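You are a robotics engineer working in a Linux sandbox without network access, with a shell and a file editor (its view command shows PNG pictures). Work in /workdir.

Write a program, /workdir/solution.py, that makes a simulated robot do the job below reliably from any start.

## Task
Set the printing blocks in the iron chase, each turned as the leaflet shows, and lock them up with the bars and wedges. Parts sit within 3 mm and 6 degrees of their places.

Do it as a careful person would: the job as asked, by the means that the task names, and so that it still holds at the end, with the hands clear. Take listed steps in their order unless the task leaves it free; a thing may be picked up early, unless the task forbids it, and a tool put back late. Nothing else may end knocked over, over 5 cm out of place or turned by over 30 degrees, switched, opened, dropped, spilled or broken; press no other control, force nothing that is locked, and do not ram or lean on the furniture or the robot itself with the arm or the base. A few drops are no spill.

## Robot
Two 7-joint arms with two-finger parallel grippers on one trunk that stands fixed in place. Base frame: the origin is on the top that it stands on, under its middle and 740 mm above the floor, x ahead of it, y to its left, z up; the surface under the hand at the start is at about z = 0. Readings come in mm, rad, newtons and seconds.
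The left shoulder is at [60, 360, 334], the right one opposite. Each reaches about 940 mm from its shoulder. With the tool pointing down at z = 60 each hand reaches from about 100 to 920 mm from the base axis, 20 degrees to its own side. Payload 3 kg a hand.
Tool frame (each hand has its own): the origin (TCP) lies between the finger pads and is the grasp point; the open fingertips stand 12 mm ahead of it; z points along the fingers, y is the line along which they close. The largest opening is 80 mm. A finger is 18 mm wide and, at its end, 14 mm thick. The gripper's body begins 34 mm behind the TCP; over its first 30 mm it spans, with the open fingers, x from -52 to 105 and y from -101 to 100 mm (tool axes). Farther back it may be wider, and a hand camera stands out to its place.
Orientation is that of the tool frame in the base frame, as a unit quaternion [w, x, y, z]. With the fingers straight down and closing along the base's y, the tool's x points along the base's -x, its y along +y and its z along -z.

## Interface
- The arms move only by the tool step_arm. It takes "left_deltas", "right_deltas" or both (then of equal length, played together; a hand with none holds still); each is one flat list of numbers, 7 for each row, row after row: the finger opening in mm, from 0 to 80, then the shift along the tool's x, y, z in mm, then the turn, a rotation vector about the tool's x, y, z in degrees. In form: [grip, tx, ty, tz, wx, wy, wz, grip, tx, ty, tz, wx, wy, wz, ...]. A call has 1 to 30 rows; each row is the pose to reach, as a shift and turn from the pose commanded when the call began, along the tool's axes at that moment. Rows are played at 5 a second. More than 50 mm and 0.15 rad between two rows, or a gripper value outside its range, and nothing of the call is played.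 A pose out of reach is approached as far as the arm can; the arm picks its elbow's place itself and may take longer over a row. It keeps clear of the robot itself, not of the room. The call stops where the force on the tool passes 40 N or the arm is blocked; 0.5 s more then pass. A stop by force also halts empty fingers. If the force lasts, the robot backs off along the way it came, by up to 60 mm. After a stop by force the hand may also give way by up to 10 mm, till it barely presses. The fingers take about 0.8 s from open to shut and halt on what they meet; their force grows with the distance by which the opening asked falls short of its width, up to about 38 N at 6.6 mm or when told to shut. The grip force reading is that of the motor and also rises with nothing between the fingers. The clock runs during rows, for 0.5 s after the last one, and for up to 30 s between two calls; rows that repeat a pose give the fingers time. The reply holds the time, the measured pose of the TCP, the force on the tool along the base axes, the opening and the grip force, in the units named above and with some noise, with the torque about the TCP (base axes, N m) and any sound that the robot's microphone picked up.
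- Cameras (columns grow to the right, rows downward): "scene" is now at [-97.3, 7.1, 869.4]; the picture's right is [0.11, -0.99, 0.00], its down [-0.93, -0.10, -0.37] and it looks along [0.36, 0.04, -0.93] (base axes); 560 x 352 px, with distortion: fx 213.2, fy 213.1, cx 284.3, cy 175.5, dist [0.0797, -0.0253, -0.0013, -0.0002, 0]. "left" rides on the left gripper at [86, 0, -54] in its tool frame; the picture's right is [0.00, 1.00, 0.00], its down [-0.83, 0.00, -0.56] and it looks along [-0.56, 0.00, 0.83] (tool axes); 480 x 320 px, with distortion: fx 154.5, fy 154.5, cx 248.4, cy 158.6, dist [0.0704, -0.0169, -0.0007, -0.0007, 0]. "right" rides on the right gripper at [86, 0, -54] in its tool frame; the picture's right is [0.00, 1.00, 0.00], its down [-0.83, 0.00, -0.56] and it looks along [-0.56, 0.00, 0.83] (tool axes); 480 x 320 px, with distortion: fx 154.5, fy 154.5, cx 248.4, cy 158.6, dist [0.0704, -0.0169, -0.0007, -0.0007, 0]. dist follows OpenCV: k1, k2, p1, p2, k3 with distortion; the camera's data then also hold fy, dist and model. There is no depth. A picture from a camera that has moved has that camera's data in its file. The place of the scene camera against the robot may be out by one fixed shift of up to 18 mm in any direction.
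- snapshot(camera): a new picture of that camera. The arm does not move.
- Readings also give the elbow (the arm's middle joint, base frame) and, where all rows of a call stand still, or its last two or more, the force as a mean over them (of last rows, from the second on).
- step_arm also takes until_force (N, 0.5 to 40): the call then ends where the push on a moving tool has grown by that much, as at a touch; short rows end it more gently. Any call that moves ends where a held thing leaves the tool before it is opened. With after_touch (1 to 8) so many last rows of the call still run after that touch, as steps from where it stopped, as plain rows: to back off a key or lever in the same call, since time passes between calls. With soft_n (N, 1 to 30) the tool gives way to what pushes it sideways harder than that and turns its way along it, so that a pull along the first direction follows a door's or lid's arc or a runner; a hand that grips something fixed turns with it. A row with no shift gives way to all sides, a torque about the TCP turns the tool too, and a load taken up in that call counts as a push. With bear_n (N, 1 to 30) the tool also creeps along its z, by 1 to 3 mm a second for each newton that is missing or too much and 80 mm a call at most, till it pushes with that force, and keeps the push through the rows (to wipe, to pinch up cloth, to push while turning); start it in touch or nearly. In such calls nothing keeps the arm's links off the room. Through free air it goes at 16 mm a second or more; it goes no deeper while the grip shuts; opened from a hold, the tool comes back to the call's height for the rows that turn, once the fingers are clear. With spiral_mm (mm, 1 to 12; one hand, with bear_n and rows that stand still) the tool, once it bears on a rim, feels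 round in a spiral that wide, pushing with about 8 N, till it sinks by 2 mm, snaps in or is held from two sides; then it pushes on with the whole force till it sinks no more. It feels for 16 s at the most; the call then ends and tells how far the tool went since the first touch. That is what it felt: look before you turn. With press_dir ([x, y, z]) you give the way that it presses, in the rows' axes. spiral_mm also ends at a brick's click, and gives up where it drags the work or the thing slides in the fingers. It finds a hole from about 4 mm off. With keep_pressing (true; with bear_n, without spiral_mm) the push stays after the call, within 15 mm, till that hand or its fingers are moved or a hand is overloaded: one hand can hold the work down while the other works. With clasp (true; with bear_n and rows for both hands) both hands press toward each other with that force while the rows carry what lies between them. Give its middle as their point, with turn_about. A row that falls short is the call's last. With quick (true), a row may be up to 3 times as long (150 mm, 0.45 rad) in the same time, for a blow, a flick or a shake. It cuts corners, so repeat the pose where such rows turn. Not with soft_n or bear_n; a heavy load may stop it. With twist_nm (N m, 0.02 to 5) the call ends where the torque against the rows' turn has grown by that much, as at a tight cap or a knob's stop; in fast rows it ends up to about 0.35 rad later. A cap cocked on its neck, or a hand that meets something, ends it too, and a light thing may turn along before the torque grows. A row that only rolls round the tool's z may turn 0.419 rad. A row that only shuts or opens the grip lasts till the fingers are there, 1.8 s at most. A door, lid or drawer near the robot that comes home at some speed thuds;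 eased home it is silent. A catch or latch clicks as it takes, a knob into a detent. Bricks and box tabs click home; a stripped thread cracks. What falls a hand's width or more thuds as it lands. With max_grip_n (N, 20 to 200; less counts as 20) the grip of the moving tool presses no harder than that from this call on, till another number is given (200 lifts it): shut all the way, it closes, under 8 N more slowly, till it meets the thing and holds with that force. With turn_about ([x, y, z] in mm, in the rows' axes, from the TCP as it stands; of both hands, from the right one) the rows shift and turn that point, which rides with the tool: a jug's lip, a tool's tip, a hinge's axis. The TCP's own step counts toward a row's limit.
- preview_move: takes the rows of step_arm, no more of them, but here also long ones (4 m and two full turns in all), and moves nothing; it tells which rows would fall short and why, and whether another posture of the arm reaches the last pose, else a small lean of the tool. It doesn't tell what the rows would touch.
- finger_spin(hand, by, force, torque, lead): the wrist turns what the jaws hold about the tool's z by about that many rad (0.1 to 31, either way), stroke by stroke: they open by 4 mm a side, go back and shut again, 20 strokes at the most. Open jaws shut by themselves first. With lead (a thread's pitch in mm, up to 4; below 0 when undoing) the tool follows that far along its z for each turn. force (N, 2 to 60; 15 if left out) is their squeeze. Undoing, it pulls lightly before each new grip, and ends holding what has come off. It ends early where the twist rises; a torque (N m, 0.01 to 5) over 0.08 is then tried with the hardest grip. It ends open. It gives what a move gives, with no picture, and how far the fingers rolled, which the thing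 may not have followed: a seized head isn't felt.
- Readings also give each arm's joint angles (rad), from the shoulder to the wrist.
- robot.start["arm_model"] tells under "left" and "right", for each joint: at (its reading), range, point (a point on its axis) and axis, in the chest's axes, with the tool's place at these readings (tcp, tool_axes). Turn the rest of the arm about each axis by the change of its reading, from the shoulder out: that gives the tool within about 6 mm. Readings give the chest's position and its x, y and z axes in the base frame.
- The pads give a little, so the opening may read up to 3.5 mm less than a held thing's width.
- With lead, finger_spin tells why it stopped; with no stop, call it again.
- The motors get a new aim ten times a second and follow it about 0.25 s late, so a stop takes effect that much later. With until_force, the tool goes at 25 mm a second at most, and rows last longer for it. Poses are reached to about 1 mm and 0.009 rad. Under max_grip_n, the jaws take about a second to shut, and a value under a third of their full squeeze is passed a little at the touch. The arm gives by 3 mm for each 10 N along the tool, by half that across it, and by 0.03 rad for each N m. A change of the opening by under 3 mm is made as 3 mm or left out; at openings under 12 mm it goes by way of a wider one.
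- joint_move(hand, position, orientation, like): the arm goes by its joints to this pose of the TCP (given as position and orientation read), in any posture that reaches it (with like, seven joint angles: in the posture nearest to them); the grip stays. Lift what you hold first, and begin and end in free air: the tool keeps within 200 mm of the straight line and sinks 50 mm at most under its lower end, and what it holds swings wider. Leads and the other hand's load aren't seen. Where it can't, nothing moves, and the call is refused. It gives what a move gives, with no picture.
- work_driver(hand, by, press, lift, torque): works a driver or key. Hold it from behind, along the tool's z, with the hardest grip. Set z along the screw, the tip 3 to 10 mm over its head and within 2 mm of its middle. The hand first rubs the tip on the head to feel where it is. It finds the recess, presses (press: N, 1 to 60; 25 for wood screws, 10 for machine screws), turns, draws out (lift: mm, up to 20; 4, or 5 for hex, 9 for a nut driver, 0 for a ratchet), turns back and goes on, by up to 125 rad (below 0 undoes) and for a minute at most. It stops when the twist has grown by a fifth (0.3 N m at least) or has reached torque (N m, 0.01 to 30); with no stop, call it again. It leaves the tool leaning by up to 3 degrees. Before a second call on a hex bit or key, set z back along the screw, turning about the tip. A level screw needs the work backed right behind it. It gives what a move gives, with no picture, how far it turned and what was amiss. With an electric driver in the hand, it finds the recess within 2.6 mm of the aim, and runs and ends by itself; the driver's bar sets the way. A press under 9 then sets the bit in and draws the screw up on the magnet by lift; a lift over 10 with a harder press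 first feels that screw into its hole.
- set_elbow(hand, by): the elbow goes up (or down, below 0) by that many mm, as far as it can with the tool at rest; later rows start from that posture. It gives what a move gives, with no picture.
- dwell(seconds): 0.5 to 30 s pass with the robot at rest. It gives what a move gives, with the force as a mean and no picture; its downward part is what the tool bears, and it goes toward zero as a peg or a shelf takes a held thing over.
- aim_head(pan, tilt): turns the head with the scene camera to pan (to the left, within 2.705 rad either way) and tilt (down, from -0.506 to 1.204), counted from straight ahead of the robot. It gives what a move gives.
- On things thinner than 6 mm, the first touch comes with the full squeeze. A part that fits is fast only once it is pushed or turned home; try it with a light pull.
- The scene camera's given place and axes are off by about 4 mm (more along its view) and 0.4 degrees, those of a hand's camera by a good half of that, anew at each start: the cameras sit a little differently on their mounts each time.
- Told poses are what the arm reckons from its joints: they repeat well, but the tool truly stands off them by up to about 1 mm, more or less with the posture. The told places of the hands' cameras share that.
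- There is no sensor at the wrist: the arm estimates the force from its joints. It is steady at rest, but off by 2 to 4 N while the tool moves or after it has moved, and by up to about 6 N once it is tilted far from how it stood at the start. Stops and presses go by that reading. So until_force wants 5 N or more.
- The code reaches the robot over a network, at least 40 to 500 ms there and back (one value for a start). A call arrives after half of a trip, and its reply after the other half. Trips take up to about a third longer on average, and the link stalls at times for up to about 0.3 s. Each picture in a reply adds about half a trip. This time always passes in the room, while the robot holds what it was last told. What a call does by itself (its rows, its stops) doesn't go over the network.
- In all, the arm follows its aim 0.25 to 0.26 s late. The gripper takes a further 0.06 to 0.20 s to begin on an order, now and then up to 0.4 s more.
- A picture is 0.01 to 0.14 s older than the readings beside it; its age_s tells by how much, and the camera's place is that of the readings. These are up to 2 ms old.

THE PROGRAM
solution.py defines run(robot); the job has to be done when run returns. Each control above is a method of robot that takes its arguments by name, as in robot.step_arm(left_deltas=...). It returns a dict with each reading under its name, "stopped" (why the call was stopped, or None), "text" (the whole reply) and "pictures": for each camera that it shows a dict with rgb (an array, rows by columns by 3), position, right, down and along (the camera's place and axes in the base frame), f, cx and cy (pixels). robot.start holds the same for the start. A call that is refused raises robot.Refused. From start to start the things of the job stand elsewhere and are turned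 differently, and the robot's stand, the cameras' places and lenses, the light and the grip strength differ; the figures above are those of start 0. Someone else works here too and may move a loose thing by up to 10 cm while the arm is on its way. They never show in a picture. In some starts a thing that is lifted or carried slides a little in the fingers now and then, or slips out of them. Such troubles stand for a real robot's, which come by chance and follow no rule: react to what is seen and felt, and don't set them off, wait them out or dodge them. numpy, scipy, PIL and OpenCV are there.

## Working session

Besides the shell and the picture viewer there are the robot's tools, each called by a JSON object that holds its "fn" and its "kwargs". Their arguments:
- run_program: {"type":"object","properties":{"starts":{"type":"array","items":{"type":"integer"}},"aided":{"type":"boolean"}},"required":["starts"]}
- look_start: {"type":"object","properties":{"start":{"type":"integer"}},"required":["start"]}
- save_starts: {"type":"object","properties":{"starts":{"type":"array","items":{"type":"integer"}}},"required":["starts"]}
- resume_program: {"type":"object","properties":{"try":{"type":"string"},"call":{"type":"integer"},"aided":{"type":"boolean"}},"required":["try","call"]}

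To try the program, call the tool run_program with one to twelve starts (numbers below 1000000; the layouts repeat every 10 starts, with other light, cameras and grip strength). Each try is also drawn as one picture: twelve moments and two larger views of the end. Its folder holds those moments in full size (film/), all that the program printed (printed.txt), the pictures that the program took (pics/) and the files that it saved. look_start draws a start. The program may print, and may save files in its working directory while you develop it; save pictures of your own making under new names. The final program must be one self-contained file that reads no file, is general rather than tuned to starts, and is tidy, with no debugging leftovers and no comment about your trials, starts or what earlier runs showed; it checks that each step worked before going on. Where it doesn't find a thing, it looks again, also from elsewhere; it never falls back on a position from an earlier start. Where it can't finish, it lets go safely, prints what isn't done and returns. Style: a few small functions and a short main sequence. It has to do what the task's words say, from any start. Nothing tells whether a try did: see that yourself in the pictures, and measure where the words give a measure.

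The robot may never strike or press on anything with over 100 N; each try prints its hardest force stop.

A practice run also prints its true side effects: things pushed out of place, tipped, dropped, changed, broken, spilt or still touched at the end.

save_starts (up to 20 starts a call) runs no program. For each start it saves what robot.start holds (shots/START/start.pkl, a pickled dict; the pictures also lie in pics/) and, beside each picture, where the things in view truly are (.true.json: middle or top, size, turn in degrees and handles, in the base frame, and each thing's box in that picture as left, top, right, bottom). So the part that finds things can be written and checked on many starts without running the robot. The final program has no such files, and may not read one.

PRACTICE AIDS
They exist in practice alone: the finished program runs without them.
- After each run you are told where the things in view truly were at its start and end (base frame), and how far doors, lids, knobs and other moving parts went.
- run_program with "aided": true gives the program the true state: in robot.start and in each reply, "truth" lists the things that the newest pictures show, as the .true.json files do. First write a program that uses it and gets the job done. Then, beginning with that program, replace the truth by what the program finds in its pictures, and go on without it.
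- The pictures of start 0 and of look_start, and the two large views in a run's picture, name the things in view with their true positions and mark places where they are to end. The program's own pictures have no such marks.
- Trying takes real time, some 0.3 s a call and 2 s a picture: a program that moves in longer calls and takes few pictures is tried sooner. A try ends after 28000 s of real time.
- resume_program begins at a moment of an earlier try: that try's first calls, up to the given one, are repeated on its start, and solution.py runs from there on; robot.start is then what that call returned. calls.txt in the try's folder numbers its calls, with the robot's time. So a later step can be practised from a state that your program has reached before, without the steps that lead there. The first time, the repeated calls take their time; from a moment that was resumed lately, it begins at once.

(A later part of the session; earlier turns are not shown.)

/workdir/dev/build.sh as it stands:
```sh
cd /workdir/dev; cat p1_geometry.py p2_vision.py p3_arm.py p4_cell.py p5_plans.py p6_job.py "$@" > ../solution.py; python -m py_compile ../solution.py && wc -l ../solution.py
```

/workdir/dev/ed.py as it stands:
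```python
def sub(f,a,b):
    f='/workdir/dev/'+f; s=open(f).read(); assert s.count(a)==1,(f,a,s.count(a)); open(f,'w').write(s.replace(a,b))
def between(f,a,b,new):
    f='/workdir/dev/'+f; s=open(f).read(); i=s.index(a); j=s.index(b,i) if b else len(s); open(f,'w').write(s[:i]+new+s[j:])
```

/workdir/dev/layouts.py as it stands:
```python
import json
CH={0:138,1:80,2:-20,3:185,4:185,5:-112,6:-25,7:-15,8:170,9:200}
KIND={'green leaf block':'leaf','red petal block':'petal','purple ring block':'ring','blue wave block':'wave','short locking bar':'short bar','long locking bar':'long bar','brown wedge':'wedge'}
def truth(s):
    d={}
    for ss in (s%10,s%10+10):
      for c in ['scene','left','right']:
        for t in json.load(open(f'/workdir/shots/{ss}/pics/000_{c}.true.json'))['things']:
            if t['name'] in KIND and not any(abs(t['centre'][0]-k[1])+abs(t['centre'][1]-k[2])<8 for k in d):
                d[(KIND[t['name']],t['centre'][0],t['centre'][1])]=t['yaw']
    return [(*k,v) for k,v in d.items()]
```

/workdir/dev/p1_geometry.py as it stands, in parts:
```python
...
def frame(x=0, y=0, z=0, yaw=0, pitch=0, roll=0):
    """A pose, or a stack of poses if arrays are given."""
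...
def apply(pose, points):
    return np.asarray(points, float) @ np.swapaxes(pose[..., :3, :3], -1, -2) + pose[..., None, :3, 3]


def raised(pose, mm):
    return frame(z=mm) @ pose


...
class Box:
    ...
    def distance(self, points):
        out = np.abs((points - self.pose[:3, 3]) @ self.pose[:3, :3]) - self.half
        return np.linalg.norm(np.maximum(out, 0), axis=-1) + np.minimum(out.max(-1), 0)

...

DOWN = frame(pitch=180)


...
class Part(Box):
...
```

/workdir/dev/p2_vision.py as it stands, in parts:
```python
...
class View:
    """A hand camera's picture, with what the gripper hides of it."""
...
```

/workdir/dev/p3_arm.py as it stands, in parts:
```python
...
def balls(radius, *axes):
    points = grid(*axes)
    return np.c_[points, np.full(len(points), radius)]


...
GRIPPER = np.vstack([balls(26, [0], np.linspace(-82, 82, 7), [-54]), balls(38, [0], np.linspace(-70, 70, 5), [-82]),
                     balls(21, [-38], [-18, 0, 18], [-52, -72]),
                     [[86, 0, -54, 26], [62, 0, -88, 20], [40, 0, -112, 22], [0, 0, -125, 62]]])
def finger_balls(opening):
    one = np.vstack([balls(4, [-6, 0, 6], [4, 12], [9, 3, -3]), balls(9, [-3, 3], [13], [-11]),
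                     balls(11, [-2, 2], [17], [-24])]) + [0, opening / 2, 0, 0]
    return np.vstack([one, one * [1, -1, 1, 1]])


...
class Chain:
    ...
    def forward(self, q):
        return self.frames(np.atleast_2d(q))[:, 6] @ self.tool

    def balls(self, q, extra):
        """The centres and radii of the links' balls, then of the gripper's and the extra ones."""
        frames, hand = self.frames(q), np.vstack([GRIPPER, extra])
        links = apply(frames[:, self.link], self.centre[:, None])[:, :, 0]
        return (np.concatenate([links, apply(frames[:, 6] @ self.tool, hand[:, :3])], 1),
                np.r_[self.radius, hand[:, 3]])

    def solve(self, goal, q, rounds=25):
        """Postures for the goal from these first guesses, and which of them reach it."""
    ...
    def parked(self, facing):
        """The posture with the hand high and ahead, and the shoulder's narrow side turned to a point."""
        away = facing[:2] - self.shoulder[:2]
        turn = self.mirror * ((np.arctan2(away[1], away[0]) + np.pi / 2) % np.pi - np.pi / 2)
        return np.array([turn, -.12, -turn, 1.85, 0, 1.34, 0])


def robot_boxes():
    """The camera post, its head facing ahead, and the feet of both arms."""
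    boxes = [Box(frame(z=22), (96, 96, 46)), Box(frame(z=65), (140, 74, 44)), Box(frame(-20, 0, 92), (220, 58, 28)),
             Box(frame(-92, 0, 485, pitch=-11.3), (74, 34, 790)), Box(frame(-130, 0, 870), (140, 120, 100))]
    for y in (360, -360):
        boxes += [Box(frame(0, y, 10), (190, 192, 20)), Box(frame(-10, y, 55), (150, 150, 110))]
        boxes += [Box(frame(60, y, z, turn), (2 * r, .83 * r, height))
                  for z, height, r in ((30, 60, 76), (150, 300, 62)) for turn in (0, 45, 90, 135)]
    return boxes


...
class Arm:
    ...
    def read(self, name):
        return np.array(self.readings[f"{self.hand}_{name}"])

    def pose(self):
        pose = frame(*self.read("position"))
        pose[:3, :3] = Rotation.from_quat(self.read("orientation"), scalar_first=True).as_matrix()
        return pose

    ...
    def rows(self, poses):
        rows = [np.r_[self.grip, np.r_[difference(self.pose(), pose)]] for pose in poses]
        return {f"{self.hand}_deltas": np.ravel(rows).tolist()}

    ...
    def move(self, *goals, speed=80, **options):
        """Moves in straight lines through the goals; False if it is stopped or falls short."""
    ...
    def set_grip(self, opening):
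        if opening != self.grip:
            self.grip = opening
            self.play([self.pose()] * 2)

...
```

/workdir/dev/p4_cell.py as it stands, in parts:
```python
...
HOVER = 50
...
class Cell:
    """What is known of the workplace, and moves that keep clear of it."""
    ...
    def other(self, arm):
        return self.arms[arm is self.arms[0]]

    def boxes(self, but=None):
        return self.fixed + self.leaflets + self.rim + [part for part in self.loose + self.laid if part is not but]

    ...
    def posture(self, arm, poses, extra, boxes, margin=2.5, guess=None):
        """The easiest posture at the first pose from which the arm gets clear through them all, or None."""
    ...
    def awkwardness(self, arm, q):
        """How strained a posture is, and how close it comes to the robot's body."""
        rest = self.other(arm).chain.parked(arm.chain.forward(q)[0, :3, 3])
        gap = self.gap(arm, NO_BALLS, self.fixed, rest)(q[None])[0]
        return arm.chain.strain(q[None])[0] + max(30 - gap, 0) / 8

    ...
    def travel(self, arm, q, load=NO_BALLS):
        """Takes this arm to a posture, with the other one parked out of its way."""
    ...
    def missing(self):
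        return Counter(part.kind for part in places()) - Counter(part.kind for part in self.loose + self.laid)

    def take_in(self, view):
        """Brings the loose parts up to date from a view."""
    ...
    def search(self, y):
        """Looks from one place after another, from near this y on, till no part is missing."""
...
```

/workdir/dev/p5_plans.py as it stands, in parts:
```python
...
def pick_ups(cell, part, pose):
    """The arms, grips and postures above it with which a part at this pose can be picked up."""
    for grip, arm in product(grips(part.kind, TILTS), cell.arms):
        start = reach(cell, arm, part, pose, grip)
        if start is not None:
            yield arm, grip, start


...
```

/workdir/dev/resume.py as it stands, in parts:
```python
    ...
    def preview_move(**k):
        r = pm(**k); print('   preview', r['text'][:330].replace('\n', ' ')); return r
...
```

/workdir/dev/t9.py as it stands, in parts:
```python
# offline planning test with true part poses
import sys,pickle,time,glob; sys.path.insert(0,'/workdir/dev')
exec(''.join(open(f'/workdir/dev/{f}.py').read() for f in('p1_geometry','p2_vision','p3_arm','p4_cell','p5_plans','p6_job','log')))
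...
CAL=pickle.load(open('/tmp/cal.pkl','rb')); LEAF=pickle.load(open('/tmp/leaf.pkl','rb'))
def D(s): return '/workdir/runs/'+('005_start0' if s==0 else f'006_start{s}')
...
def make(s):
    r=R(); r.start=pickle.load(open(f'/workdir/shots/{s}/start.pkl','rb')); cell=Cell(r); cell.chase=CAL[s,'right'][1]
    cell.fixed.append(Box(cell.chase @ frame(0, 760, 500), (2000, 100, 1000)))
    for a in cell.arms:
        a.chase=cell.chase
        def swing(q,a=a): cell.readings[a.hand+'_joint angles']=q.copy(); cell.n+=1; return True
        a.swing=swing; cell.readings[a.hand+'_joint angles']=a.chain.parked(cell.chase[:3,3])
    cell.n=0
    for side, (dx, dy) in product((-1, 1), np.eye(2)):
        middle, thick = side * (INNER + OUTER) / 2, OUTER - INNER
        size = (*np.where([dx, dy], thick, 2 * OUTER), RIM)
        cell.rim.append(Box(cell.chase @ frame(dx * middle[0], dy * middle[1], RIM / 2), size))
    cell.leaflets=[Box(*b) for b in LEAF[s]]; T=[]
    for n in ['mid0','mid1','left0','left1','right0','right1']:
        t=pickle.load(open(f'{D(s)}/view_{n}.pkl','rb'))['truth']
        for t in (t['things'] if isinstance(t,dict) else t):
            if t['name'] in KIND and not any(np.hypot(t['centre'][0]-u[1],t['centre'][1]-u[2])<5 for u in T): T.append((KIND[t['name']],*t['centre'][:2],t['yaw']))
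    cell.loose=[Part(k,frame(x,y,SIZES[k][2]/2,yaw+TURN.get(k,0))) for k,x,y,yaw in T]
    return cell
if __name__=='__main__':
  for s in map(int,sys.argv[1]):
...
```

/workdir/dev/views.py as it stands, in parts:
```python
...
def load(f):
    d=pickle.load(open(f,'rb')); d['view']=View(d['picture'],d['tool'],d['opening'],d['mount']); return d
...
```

```bash
cd /workdir; grep -n "Carry\|preview\|Trying" runs/020_start0/printed.txt | head -4 | cut -c1-200; cat > dev/t14.py <<'E'
from t9 import *
cell=make(0); cell.loose=[p for p in cell.loose if p.kind=='wedge' and p.pose[1,3]<-200]; part=cell.loose[0]
B=robot_boxes()
def comps(arm,q,op):
    c,r=arm.chain.balls(q[None],finger_balls(op)); o=cell.other(arm); tool=arm.chain.forward(q)[0]; oc,orr=o.chain.balls(o.chain.parked(tool[:3,3])[None],finger_balls(80))
    bb=lambda a,ra,b,rb:(np.linalg.norm(a[:,None]-b,axis=2)-ra[:,None]-rb).min()
    def bx(bs):
        d=np.min([b.distance(c[0,6:])-r[6:] for b in bs],0); return '%d(#%d)'%(d.min(),d.argmin()+6)
    return 'plate %s foot %s collar %s col %s oth %d self %d'%(bx([B[5],B[15]]),bx([B[6],B[16]]),bx(B[7:11]+B[17:21]),bx(B[11:15]+B[21:]),bb(c[0,3:],r[3:],oc[0],orr),bb(c[0,12:],r[12:],c[0,:6],r[:6]))
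print(len(cell.arms[0].chain.radius),len(GRIPPER))
for arm,grip,q in pick_ups(cell,part,part.pose):
    tool=part.pose@grip; q2,_=arm.chain.solve(tool,q[None])
    print(arm.hand,'tilt %.0f'%np.degrees(np.arccos(-grip[2,2])),raised(tool,HOVER)[:3,3],'x',tool[:3,0],'awk %.1f'%cell.awkwardness(arm,q),'\n    ',comps(arm,q,42),'\n    ',comps(arm,q2[0],42))
E
cd dev; python t14.py 2>&1 | head -60
```

```text
2:Carry left wedge [ 128. -259.] -> [ 165.  -211.1   12.5] tilt 30 t 922.0
4:   preview left hand would fall short: row 7 (row 7: the arm would meet the robot's body; short by 10.0 mm and 0.035 rad; no clear posture reaches the last pose from here; it does with the tool turn
6:   preview left hand would fall short: row 5, 6, 7 (row 5: the arm would meet the robot's body; short by 4.0 mm and 0.017 rad; no clear posture reaches the last pose from here; it does with the tool
7:Trying again: the left arm finds no way.
17 22
left tilt 15 [ 130.9 -257.8   77.9] x [ 0.9  0.4 -0.3] awk 2.6 
     plate 56(#61) foot 34(#31) collar 24(#42) col 11(#33) oth 66 self 298 
     plate 28(#61) foot 27(#31) collar 12(#33) col 11(#33) oth 83 self 299
left tilt 45 [ 135.8 -255.7   77. ] x [-0.7 -0.3  0.7] awk 2.0 
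     plate 58(#39) foot 59(#35) collar 28(#76) col 18(#35) oth 104 self 295 
     plate 30(#51) foot 30(#35) collar 25(#76) col 18(#35) oth 147 self 298
left tilt 30 [ 133.5 -256.7   77.9] x [ 0.8  0.3 -0.5] awk 0.6 
     plate 58(#61) foot 53(#31) collar 26(#42) col 28(#33) oth 102 self 295 
     plate 29(#61) foot 46(#31) collar 23(#42) col 28(#33) oth 114 self 297
left tilt 53 [ 136.8 -255.3   76.2] x [-0.6 -0.2  0.8] awk 0.6 
     plate 58(#39) foot 67(#51) collar 29(#76) col 32(#35) oth 110 self 299 
     plate 31(#51) foot 45(#35) collar 26(#76) col 32(#35) oth 152 self 302
right tilt 53 [ 136.8 -255.3   76.2] x [-0.6 -0.2  0.8] awk 1.2 
     plate 58(#39) foot 67(#51) collar 29(#76) col 32(#35) oth 409 self 110 
     plate 31(#51) foot 45(#35) collar 26(#76) col 32(#35) oth 399 self 140
```

```bash
cd /workdir; cat > dev/probe4.py <<'E'

import re
def run(robot):
    cell=Cell(robot); cell.chase=frame(306,139); cell.leaflets=[Box(frame(620, 0, 135), (280, 1600, 270))]
    for arm in cell.arms: arm.move(raised(arm.pose(), max(400 - arm.pose()[2, 3], 1)), speed=200); arm.set_grip(42)
    cell.readings.update(cell.robot.aim_head(pan=0, tilt=1.1))
    arm=cell.arms[0]; out=[]
    col=np.array([60,-360.])
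    for az in (30,55,80):
      for turn in (0,90,180,270):
        u=np.array([np.cos(np.radians(az)),np.sin(np.radians(az))])
        home=frame(*col+230*u,130,az)@frame(pitch=15)@frame(yaw=turn)@DOWN
        q=cell.posture(arm,[home],finger_balls(42),cell.boxes())
        if q is None: print('none',az,turn); continue
        try: cell.travel(arm,q)
        except Trouble: print('noway',az,turn); continue
        for tilt,z in ((0,30),(0,80),(0,130),(25,30),(25,80),(50,30),(50,80),(50,130)):
            if turn%180 and tilt>30: continue
            rs=np.arange(225,70,-5.5)
            poses=[frame(*col+r*u,z,az)@frame(pitch=tilt)@frame(yaw=turn)@DOWN for r in rs]
            t=robot.preview_move(**arm.rows(poses))['text']
            m=re.search(r'\(row (\d+): ([^;]*); short by ([\d.]+) mm and ([\d.]+)',t)
            if not m: print(az,turn,tilt,z,t[:80]); continue
            k=int(m[1])-1
            out.append(dict(az=az,turn=turn,tilt=tilt,z=z,r=rs[k],why=m[2],short=float(m[3]),rad=float(m[4]),pose=poses[k],q=arm.read('joint angles'),other=cell.arms[1].read('joint angles')))
    pickle.dump(out,open('limits.pkl','wb')); print(len(out))
E
sh dev/build.sh log.py probe4.py
```

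```text
1267 ../solution.py
```

{"fn": "run_program", "kwargs": {"starts": [0]}}

```text
start 0: the program ran to its end; ended at 87 s after 101 calls; force stops 0; side effects: none; picture: runs/021_start0/film.png
truly, at the start (base frame, mm): green leaf block middle [407.0, 393.0, 14.0], turned -132.0 degrees; red petal block middle [497.0, -308.0, 14.0], turned -100.0 degrees; red petal block middle [24.0, 199.0, 14.0], turned -13.0 degrees; green leaf block middle [120.0, -73.0, 14.0], turned 20.0 degrees; purple ring block middle [203.0, -173.0, 14.0], turned 117.0 degrees; red petal block middle [103.0, 154.0, 14.0], turned 142.0 degrees; red petal block middle [251.0, -264.0, 14.0], turned -37.0 degrees; blue wave block middle [336.0, 561.0, 14.0], turned -88.0 degrees; blue wave block middle [453.0, -142.0, 14.0], turned 13.0 degrees; blue wave block middle [232.0, -57.0, 14.0], turned 17.0 degrees; blue wave block middle [218.0, 369.0, 14.0], turned -4.0 degrees; short locking bar middle [303.0, -157.0, 7.0], turned -133.0 degrees; long locking bar middle [355.0, 470.0, 7.0], turned 174.0 degrees; brown wedge middle [403.0, 298.0, 13.0], turned 17.0 degrees; brown wedge middle [457.0, 105.0, 13.0], turned 99.0 degrees; brown wedge middle [128.0, -259.0, 13.0], turned -157.0 degrees
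truly, at the end (base frame, mm): green leaf block middle [407.0, 393.0, 14.0], turned -132.0 degrees; red petal block middle [497.0, -308.0, 14.0], turned -100.0 degrees; red petal block middle [24.0, 199.0, 14.0], turned -13.0 degrees; green leaf block middle [120.0, -73.0, 14.0], turned 20.0 degrees; red petal block middle [103.0, 154.0, 14.0], turned 142.0 degrees; red petal block middle [251.0, -264.0, 14.0], turned -37.0 degrees; blue wave block middle [336.0, 561.0, 14.0], turned -88.0 degrees; blue wave block middle [453.0, -142.0, 14.0], turned 13.0 degrees; blue wave block middle [218.0, 369.0, 14.0], turned -4.0 degrees; long locking bar middle [355.0, 470.0, 7.0], turned 174.0 degrees; brown wedge middle [403.0, 298.0, 13.0], turned 17.0 degrees; brown wedge middle [457.0, 105.0, 13.0], turned 99.0 degrees
78
```

```bash
cd /workdir; head -20 runs/021_start0/printed.txt | cut -c1-150; cat > dev/t15.py <<'E'
from t9 import *
L=pickle.load(open('/workdir/runs/021_start0/limits.pkl','rb')); B=robot_boxes()
hand=np.vstack([GRIPPER,finger_balls(42)])
for l in L:
    c=apply(l['pose'],hand[:,:3]); 
    def bx(bs):
        d=np.min([b.distance(c)-hand[:,3] for b in bs],0); return '%3d(#%2d)'%(d.min()+l['short'],d.argmin())
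    print(l['az'],l['turn'],l['tilt'],l['z'],'r %.0f'%(l['r']+l['short']),l['short'],l['rad'],l['why'][13:24],'plate',bx([B[15]]),'foot',bx([B[16]]),'collar',bx(B[17:21]),'col',bx(B[21:]))
E
cd dev; python t15.py | head -80
```

```text
78
30 0 0 30 r 214 5.0 0.0  meet the r plate  74(#18) foot  80(#18) collar  27(#18) col  35(#18)
30 0 0 80 r 214 5.0 0.0  meet the r plate 113(#18) foot  82(#18) collar  64(#18) col  35(#18)
30 0 0 130 r 175 5.0 0.0  meet the o plate 137(#37) foot  79(#18) collar 103(#18) col  -1(#18)
30 0 25 30 r 174 4.0 0.0  meet the r plate  88(#37) foot  72(#18) collar  43(#18) col  27(#18)
30 0 25 80 r 138 6.0 0.0  meet the o plate  78(#37) foot  62(#18) collar  47(#56) col  -8(#18)
30 0 50 30 r 128 8.0 0.0  meet the r plate  48(#37) foot  71(#18) collar  35(#56) col  22(#18)
30 0 50 80 r 118 8.0 0.0  meet the r plate  68(#25) foot  68(#37) collar  32(#56) col  12(#18)
30 0 50 130 r 118 8.0 0.0  meet the r plate 111(#25) foot  70(#37) collar  70(#44) col  12(#18)
30 90 0 30 r 204 7.0 0.0  meet the r plate  72(# 6) foot  74(#11) collar  23(# 6) col  30(#11)
30 90 0 80 r 204 7.0 0.0  meet the r plate 112(# 6) foot  79(# 6) collar  63(# 6) col  30(#11)
30 90 0 130 r 170 5.0 0.0  meet the o plate 127(#25) foot  78(# 6) collar  79(#37) col  -3(#11)
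30 90 25 30 r 177 7.0 0.0  meet the r plate  84(#25) foot  78(# 6) collar  46(# 6) col  33(# 6)
30 90 25 80 r 173 3.0 0.0  meet the r plate 102(#25) foot  88(# 6) collar  59(#37) col  29(# 6)
30 180 0 30 r 156 8.0 0.0  meet the r plate  67(#12) foot  68(#12) collar  23(#16) col  27(#21)
30 180 0 80 r 156 8.0 0.0  meet the r plate  91(#47) foot  71(#12) collar  64(#16) col  27(#21)
30 180 0 130 r 126 6.0 0.0  meet the o plate 113(#47) foot  77(#12) collar  72(#22) col  -1(#21)
30 180 25 30 r 132 6.0 0.0  meet the r plate  51(#47) foot  69(#12) collar  31(#16) col  32(#14)
30 180 25 80 r 132 6.0 0.0  meet the r plate  75(#47) foot  75(#12) collar  42(#22) col  32(#14)
30 180 50 30 r 112 8.0 0.0  meet the r plate  34(#47) foot  63(#47) collar  21(#22) col  35(#22)
30 180 50 80 r 118 8.0 0.0  meet the r plate  68(#59) foot  68(#47) collar  32(#22) col  40(#22)
30 180 50 130 r 118 8.0 0.0  meet the r plate 111(#59) foot  70(#47) collar  70(#34) col  40(#22)
30 270 0 30 r 209 6.0 0.0  meet the r plate  74(# 0) foot  78(# 7) collar  27(# 0) col  35(# 7)
30 270 0 80 r 207 4.0 0.0  meet the r plate 111(# 0) foot  80(# 0) collar  62(# 0) col  33(# 7)
30 270 0 130 r 170 5.0 0.0  meet the o plate 127(#59) foot  78(# 0) collar  79(#47) col  -3(# 7)
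30 270 25 30 r 178 8.0 0.0  meet the r plate  85(#59) foot  79(# 0) collar  47(# 0) col  34(# 0)
30 270 25 80 r 172 8.0 0.0  meet the r plate 103(#59) foot  89(# 0) collar  59(#47) col  29(# 0)
55 0 0 30 r 214 5.0 0.0  meet the r plate  52(#18) foot  49(#18) collar  29(#18) col  37(#18)
55 0 0 80 r 214 5.0 0.0  meet the r plate  98(#18) foot  53(#18) collar  65(#18) col  37(#18)
55 0 0 130 r 180 4.0 0.0  meet the o plate 123(#34) foot  65(#18) collar 102(#18) col   4(#18)
55 0 25 30 r 174 4.0 0.0  meet the r plate  62(#34) foot  42(#18) collar  44(#18) col  29(#18)
55 0 25 80 r 136 5.0 0.0  meet the o plate  60(#34) foot  46(#18) collar  45(#34) col  -7(#18)
55 0 50 30 r 128 8.0 0.0  meet the r plate  18(#34) foot  43(#18) collar  34(#34) col  24(#18)
55 0 50 80 r 118 8.0 0.0  meet the r plate  54(#22) foot  38(#37) collar  31(#34) col  14(#18)
55 0 50 130 r 118 8.0 0.0  meet the r plate 103(#22) foot  43(#37) collar  69(#22) col  14(#18)
55 90 0 30 r 206 8.0 0.0  meet the r plate  53(# 6) foot  44(#11) collar  26(# 6) col  33(#11)
55 90 0 80 r 206 8.0 0.0  meet the r plate  89(#25) foot  50(# 6) collar  65(# 6) col  33(#11)
55 90 0 130 r 168 4.0 0.0  meet the o plate 108(#25) foot  63(# 6) collar  80(#25) col  -2(#11)
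55 90 25 30 r 178 8.0 0.0  meet the r plate  49(#25) foot  48(# 6) collar  49(# 6) col  36(# 6)
55 90 25 80 r 173 3.0 0.0  meet the r plate  77(#25) foot  62(# 6) collar  61(#25) col  31(# 6)
55 180 0 30 r 156 3.0 0.0  meet the r plate  46(#12) foot  37(#12) collar  23(#12) col  30(#21)
55 180 0 80 r 156 3.0 0.0  meet the r plate  69(#44) foot  41(#12) collar  62(#12) col  30(#21)
55 180 0 130 r 128 8.0 0.0  meet the o plate 106(#44) foot  55(#47) collar  74(#44) col   2(#21)
55 180 25 30 r 134 8.0 0.0  meet the r plate  22(#44) foot  40(#12) collar  33(#12) col  35(#12)
55 180 25 80 r 133 7.0 0.0  meet the r plate  59(#50) foot  48(#12) collar  42(#44) col  34(#12)
55 180 50 30 r 114 5.0 0.0  meet the r plate   6(#50) foot  35(#47) collar  20(#44) col  35(#44)
55 180 50 80 r 118 3.0 0.0  meet the r plate  50(#56) foot  39(#47) collar  30(#44) col  39(#44)
55 180 50 130 r 118 3.0 0.0  meet the r plate  99(#56) foot  43(#47) collar  66(#56) col  39(#44)
55 270 0 30 r 208 5.0 0.0  meet the r plate  51(# 0) foot  45(# 7) collar  28(# 0) col  35(# 7)
55 270 0 80 r 206 3.0 0.0  meet the r plate  88(#59) foot  49(# 0) collar  62(# 0) col  33(# 7)
55 270 0 130 r 170 5.0 0.0  meet the o plate 109(#59) foot  64(# 0) collar  81(#59) col  -1(# 7)
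55 270 25 30 r 178 8.0 0.0  meet the r plate  49(#59) foot  48(# 0) collar  49(# 0) col  36(# 0)
55 270 25 80 r 173 3.0 0.0  meet the r plate  77(#59) foot  62(# 0) collar  61(#59) col  31(# 0)
80 0 0 30 r 212 4.0 0.0  meet the r plate  46(#18) foot  26(#18) collar  28(#18) col  36(#18)
80 0 0 80 r 212 4.0 0.0  meet the r plate  94(#18) foot  32(#18) collar  64(#18) col  36(#18)
80 0 0 130 r 174 4.0 0.0  meet the o plate 119(#56) foot  53(#18) collar 102(#18) col  -1(#18)
80 0 25 30 r 173 3.0 0.0  meet the r plate  59(#56) foot  18(#18) collar  43(#18) col  28(#18)
80 0 25 80 r 138 6.0 0.0  meet the o plate  60(#50) foot  35(#18) collar  46(#56) col  -6(#18)
80 0 50 30 r 128 7.0 0.0  meet the r plate  17(#56) foot  19(#18) collar  33(#56) col  23(#18)
80 0 50 80 r 118 8.0 0.0  meet the r plate  54(#44) foot  30(#34) collar  31(#56) col  14(#18)
80 0 50 130 r 118 8.0 0.0  meet the r plate 104(#44) foot  36(#34) collar  69(#44) col  14(#18)
80 90 0 30 r 204 7.0 0.0  meet the r plate  47(# 6) foot  22(#11) collar  25(# 6) col  32(#11)
80 90 0 80 r 204 7.0 0.0  meet the r plate  85(#37) foot  28(# 6) collar  64(# 6) col  32(#11)
80 90 0 130 r 170 6.0 0.0  meet the o plate 108(#37) foot  54(# 6) collar  82(#37) col   0(#11)
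80 90 25 30 r 177 7.0 0.0  meet the r plate  43(#37) foot  25(# 6) collar  48(# 6) col  35(# 6)
80 90 25 80 r 173 3.0 0.0  meet the r plate  74(#37) foot  46(# 6) collar  61(#37) col  31(# 6)
80 180 0 30 r 156 8.0 0.0  meet the r plate  46(#22) foot  23(#14) collar  23(#16) col  29(#21)
80 180 0 80 r 158 5.0 0.0  meet the o plate  70(#22) foot  31(#14) collar  64(#16) col  32(#21)
80 180 0 130 r 165 6.0 0.0  meet the o plate 116(#22) foot  70(#14) collar  97(#22) col  38(#21)
80 180 25 30 r 131 5.0 0.0  meet the r plate  19(#22) foot  23(#14) collar  30(#16) col  32(#16)
80 180 25 80 r 131 5.0 0.0  meet the r plate  57(#28) foot  35(#14) collar  40(#22) col  32(#16)
80 180 50 30 r 112 8.0 0.0  meet the r plate   9(#50) foot  25(#44) collar  18(#22) col  33(#22)
80 180 50 80 r 118 8.0 0.0  meet the r plate  54(#34) foot  30(#44) collar  31(#22) col  38(#22)
80 180 50 130 r 118 8.0 0.0  meet the r plate 104(#34) foot  36(#44) collar  69(#34) col  38(#22)
80 270 0 30 r 207 4.0 0.0  meet the r plate  46(# 0) foot  24(# 7) collar  27(# 0) col  34(# 7)
80 270 0 80 r 206 8.0 0.0  meet the r plate  86(#47) foot  29(# 0) collar  65(# 0) col  33(# 7)
80 270 0 130 r 170 5.0 0.0  meet the o plate 107(#47) foot  53(# 0) collar  81(#47) col  -1(# 7)
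80 270 25 30 r 176 6.0 0.0  meet the r plate  42(#47) foot  24(# 0) collar  47(# 0) col  34(# 0)
80 270 25 80 r 172 8.0 0.0  meet the r plate  77(#47) foot  48(# 0) collar  61(#47) col  31(# 0)
```

```bash
cd /workdir/dev; python - <<'E'
from ed import *
sub('p1_geometry.py','''DOWN = frame(pitch=180)
''','''class Fence(Box):
    """An upright cylinder that the robot keeps its hands out of. It hides nothing."""

    def distance(self, points):
        x, y, z = np.moveaxis(points - self.pose[:3, 3], -1, 0)
        return np.maximum(np.hypot(x, y) - self.half[0], abs(z) - self.half[2])

    def hides(self, eye, points, margin):
        return np.zeros(len(points), bool)


DOWN = frame(pitch=180)
''')
sub('p3_arm.py','''        boxes += [Box(frame(0, y, 10), (190, 192, 20)), Box(frame(-10, y, 55), (150, 150, 110))]
''','''        boxes += [Box(frame(0, y, 10), (190, 192, 20)), Box(frame(-10, y, 55), (150, 150, 110)),
                  Fence(frame(60, y, 80), (194, 194, 160))]
''')
E
cat > mkparts.py <<'E'
from t9 import *
out={}
for s in range(10):
    cell=make(s); cell.loose=[]
    for n in ['mid0','mid1','left0','left1','right0','right1']:
        d=pickle.load(open(f'{D(s)}/view_{n}.pkl','rb'))
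        if s==0 and n=='mid0': print(d.keys())
        out[s]=d; break
    break
E
python mkparts.py; cat t7.py | head -30
```

```text
dict_keys(['picture', 'tool', 'opening', 'truth', 'hand', 'q'])
exec(open('/workdir/dev/data.py').read())
TURN={'leaf':0,'ring':0,'wave':90,'petal':-90}
CAL=pickle.load(open('/tmp/cal.pkl','rb')); E={}
for s in range(10):
    for n in names(s,'h*'):
        h=n.split('_')[1]
        if (s,h) not in CAL: continue
        v=V(s,n,CAL[s,h][0]); k=KIND[n.split('_',2)[2].replace('_',' ')]
        c=[t for t in things(v) if KIND.get(t['name'])==k and np.hypot(*(t['centre'][:2]-v.tool[:2,3]))<15]
        if not c: continue
        t=c[0]; P=frame(*t['centre'][:2],SIZES[k][2]/2,t['yaw']+TURN.get(k,0))
        others=[Part(KIND[u['name']],frame(*u['centre'],u['yaw'])) for u in things(v) if u is not t and u['name'] in KIND]
        if n.startswith('held'):
            P[2,3]=t['centre'][2]
            p=measure(v,k,P,(),(3,3,2,3,0,0)); G=inv(v.tool)@p.pose
            print('held',s,h,k,G[:3,3],'%.2f r %.2f'%((heading(G)+45)%90-45,p.rating),'truth',(inv(v.tool)@P)[:3,3])
        else:
            p=measure(v,k,P@frame(*RNG.uniform(-5,5,2),0,RNG.uniform(-8,8)*(.3 if 'bar' in k else 1)),others,(8,8,0,12 if 'bar' not in k else 4,0,0))
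            d=v.tool[:3,:3].T@(p.pose[:3,3]-P[:3,3]); e=(d[0],d[1],heading(inv(P)@p.pose),p.rating); E.setdefault(k,[]).append(e)
            if np.hypot(*d[:2])>1.8 or abs(e[2])>1.5 or e[3]<1.1: print('hover',s,n,np.array(e))
for k,e in E.items(): print(k,len(e),np.mean(e,0),np.std(e,0),np.min(e,0)[3].round(2))
```

```bash
cd /workdir/dev; cat > mkparts.py <<'E'
from t9 import *
out={}
for s in range(10):
    cell=make(s); truth=cell.loose; cell.loose=[]
    for n in ['mid0','mid1','left0','left1','right0','right1']:
        d=pickle.load(open(f'{D(s)}/view_{n}.pkl','rb'))
        cell.take_in(View(d['picture'],d['tool'],d['opening'],CAL.get((s,d['hand']),(np.eye(4),))[0]))
    extra=[p for p in cell.loose if not any(t.kind==p.kind and np.linalg.norm(t.pose[:2,3]-p.pose[:2,3])<15 for t in truth)]
    out[s]=[(p.kind,p.pose) for p in truth+extra]
    print(s,len(cell.loose),dict(cell.missing()),'extra',[(p.kind,p.pose[:2,3]) for p in extra],len(out[s]))
pickle.dump(out,open('/tmp/parts.pkl','wb'))
E
python mkparts.py; python - <<'E'
from ed import *
sub('t9.py',"    return cell\n","    if os.path.exists('/tmp/parts.pkl'): cell.loose=[Part(*p) for p in pickle.load(open('/tmp/parts.pkl','rb'))[s]]\n    return cell\n")
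sub('t9.py',"import sys,","import os,sys,")
E
(python t9.py 01234 > /tmp/a.txt 2>&1 &  python t9.py 56789 > /tmp/b.txt 2>&1; wait); cat /tmp/a.txt /tmp/b.txt | cut -c1-170 | head -70
```

```text
0 17 {} extra [] 18
1 17 {} extra [('wedge', array([92.6, 20.1]))] 17
2 17 {} extra [('wedge', array([ 385.6, -407.4]))] 17
3 17 {} extra [] 17
4 17 {} extra [('wedge', array([377.1,  44.3]))] 17
5 17 {} extra [('wedge', array([ 291.2, -507.5]))] 17
6 17 {} extra [('wedge', array([ 251.6, -234.2]))] 17
7 17 {} extra [('wedge', array([ 429. , -112.5]))] 17
8 17 {} extra [('wedge', array([ 391.6, -211.9]))] 18
9 16 {'petal': 1, 'wave': 1} extra [('wedge', array([188.7, 466.3]))] 18
layout 0 18 {}
   Carry right petal [ 24. 199.] [321.3 118.3] tilt 0 awk 4.1 0.0 0.8
  NONE wedge [array([ 128., -259.])] 8.8
   l3 r3 l3 l6 l4 l3 r4 r5 r5 l3 r3 r2 r2 r2 l3 l2 l2 r3 r2 r2  23s
layout 1 17 {}
  NONE wedge [array([92.6, 20.1])] 7.3
   r3 r2 r2 l3 l4 l4 r3 l3 l4 r4 l3 l3 r3 r2 l3 l2 r4 r2 l4 l4 r3 l3  22s
layout 2 17 {}
   Carry right petal [240. 334.] [353.1 -17.5] tilt 0 awk 3.0 0.1 0.0
   Carry left petal [  77. -178.] [308.2  27.6] tilt 0 awk 3.6 0.1 0.6
   Carry left wave [ 279. -360.] [275.7  15.2] tilt 0 awk 2.7 0.2 0.0
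  route the left arm finds no way wave [ -2. 205.] [130.  165.6]
   Carry left wave [ -2. 205.] [130.  165.6] tilt 53 awk 1.8 0.4 3.2
   l2 l2 r3 l4 r3 l4 r4 r3 l3 l2 l3 l0 r3 l4 r3 l4 l2 r3 r2 l3 r3  10s
layout 3 17 {}
   Carry left leaf [132. 245.] [270.  -55.1] tilt 53 awk 3.0 1.8 0.3
   Carry left ring [   9. -161.] [270.  -55.1] tilt 15 awk 2.6 1.1 0.0
   Drag left long bar [442. 228.] [462.  262.6] tilt 0 awk 0.0 0.2 0.0
   Carry left wedge [ 121. -131.] [326.2  90.3] tilt 0 awk 2.6 0.0 0.0
   l2 r3 r2 l4 r3 l5 l3 l3 r3 l4 r3 r4 r3 l3 r3 l3 r3 l3 r3 l4 r3 l2 r6 r3 r3 r2 l3  27s
layout 4 17 {}
   Carry right petal [ 91. 175.] [365.2 168.7] tilt 0 awk 3.1 0.2 0.0
  NONE petal [array([180., 360.])] 4.1
   Drag left wave [173. 279.] [138.  218.4] tilt 53 awk 3.3 0.4 0.0
   Carry right wave [138.  218.4] [262.6 136.5] tilt 0 awk 3.4 0.0 0.0
  route the right arm finds no way wedge [377.1  44.3] [375.   14.4]
   r2 r2 r3 l3 l3 r3 l3 r3 l5 l3 r3 r3 l3 r3 l2 r3 r2 l4 r3 r2 r2 r2 r3  32s
layout 5 17 {}
   Carry left ring [ 228. -264.] [ 307.9 -162.2] tilt 0 awk 3.3 0.1 0.0
   Carry left wave [  70. -142.] [ 275.3 -129.8] tilt 0 awk 4.3 0.1 0.0
   Carry left wave [ 270.  -354.2] [ 262.9 -162.4] tilt 0 awk 3.0 0.1 0.0
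   r3 r4 r2 r2 l3 r3 r2 l4 l3 r3 r2 l4 r3 l3 l2 l3 r3 l3 l2 r3 l3  10s
layout 6 17 {}
   Carry right petal [104. 198.] [364.7 -32. ] tilt 0 awk 3.2 0.1 0.1
   Carry left petal [  38. -185.] [319.9  13.2] tilt 0 awk 3.8 0.0 0.1
   Carry left petal [192. 389.] [235.  268.8] tilt 53 awk 3.7 0.2 0.1
   Carry right wave [273. 356.] [262.5  26. ] tilt 0 awk 2.9 0.1 0.1
   r3 l3 r4 l3 r3 l4 l4 r3 r3 l3 r3 r4 r3 r3 l3 l2 r3 l4 r3 l3 l2  4s
layout 7 17 {}
   Carry left petal [ 239. -361.] [364.7 -31.8] tilt 0 awk 4.2 0.0 0.0
   Drag left petal [134.  21.] [154.   55.6] tilt 30 awk 3.3 0.2 0.0
   Carry left ring [ 201. -262.] [307. -64.] tilt 0 awk 2.7 0.1 0.0
   Drag left short bar [497.  31.] [477.   -3.6] tilt 0 awk 0.0 0.5 0.0
   r2 l4 l4 l2 r3 l5 r3 l2 r3 l3 r3 l3 r3 l3 r6 r2 l3 l4 l2 l3 r3 r2 l3 r5 r2  7s
layout 8 18 {}
   l2 r3 l3 r3 l3 r3 r2 l3 l5 l4 r3 r2 r3 r3 l3 r4 r3 r2 r2 r2 l4 l3  16s
layout 9 18 {}
   Carry left wave [ 64. 490.] [200.  -19.1] tilt 53 awk 3.7 6.5 0.0
   r2 r2 l3 l2 r3 r2 l4 l3 l2 r3 r2 l3 r3 l3 r3 r2 l4 r4 r2 r2 l3 r3  27s
```

```bash
cd /workdir/dev; grep -n "HOVER" p*.py | cut -c1-170
```

```text
p4_cell.py:5:HOVER = 50
p5_plans.py:35:    return cell.posture(arm, [raised(tool, HOVER), tool], finger_balls(open_for(part)), cell.boxes(part), **options)
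p5_plans.py:52:        tools = [raised(goal @ grip, HOVER), raised(arm.chase @ pose @ grip, TIP), goal @ grip]
p5_plans.py:125:                tools = [raised(part.pose @ grip, HOVER), *way[::3] @ grip]
p6_job.py:27:        cell.failed.append((arm, raised(pose, HOVER)))
p6_job.py:45:    arm.move(raised(arm.pose(), HOVER))
p6_job.py:51:    arm.move(raised(arm.pose(), HOVER))
p6_job.py:113:    arm.move(raised(arm.pose(), HOVER + 3))
p6_job.py:139:        tools = [raised(part.pose @ grip, HOVER), part.pose @ grip, goal_for(arm, part, place) @ grip]
p6_job.py:158:    arm.move(arm.pose() @ frame(2), raised(arm.pose() @ frame(2), HOVER + 3))
p6_job.py:190:        arm.move(raised(goal @ grip, HOVER + 8))
```

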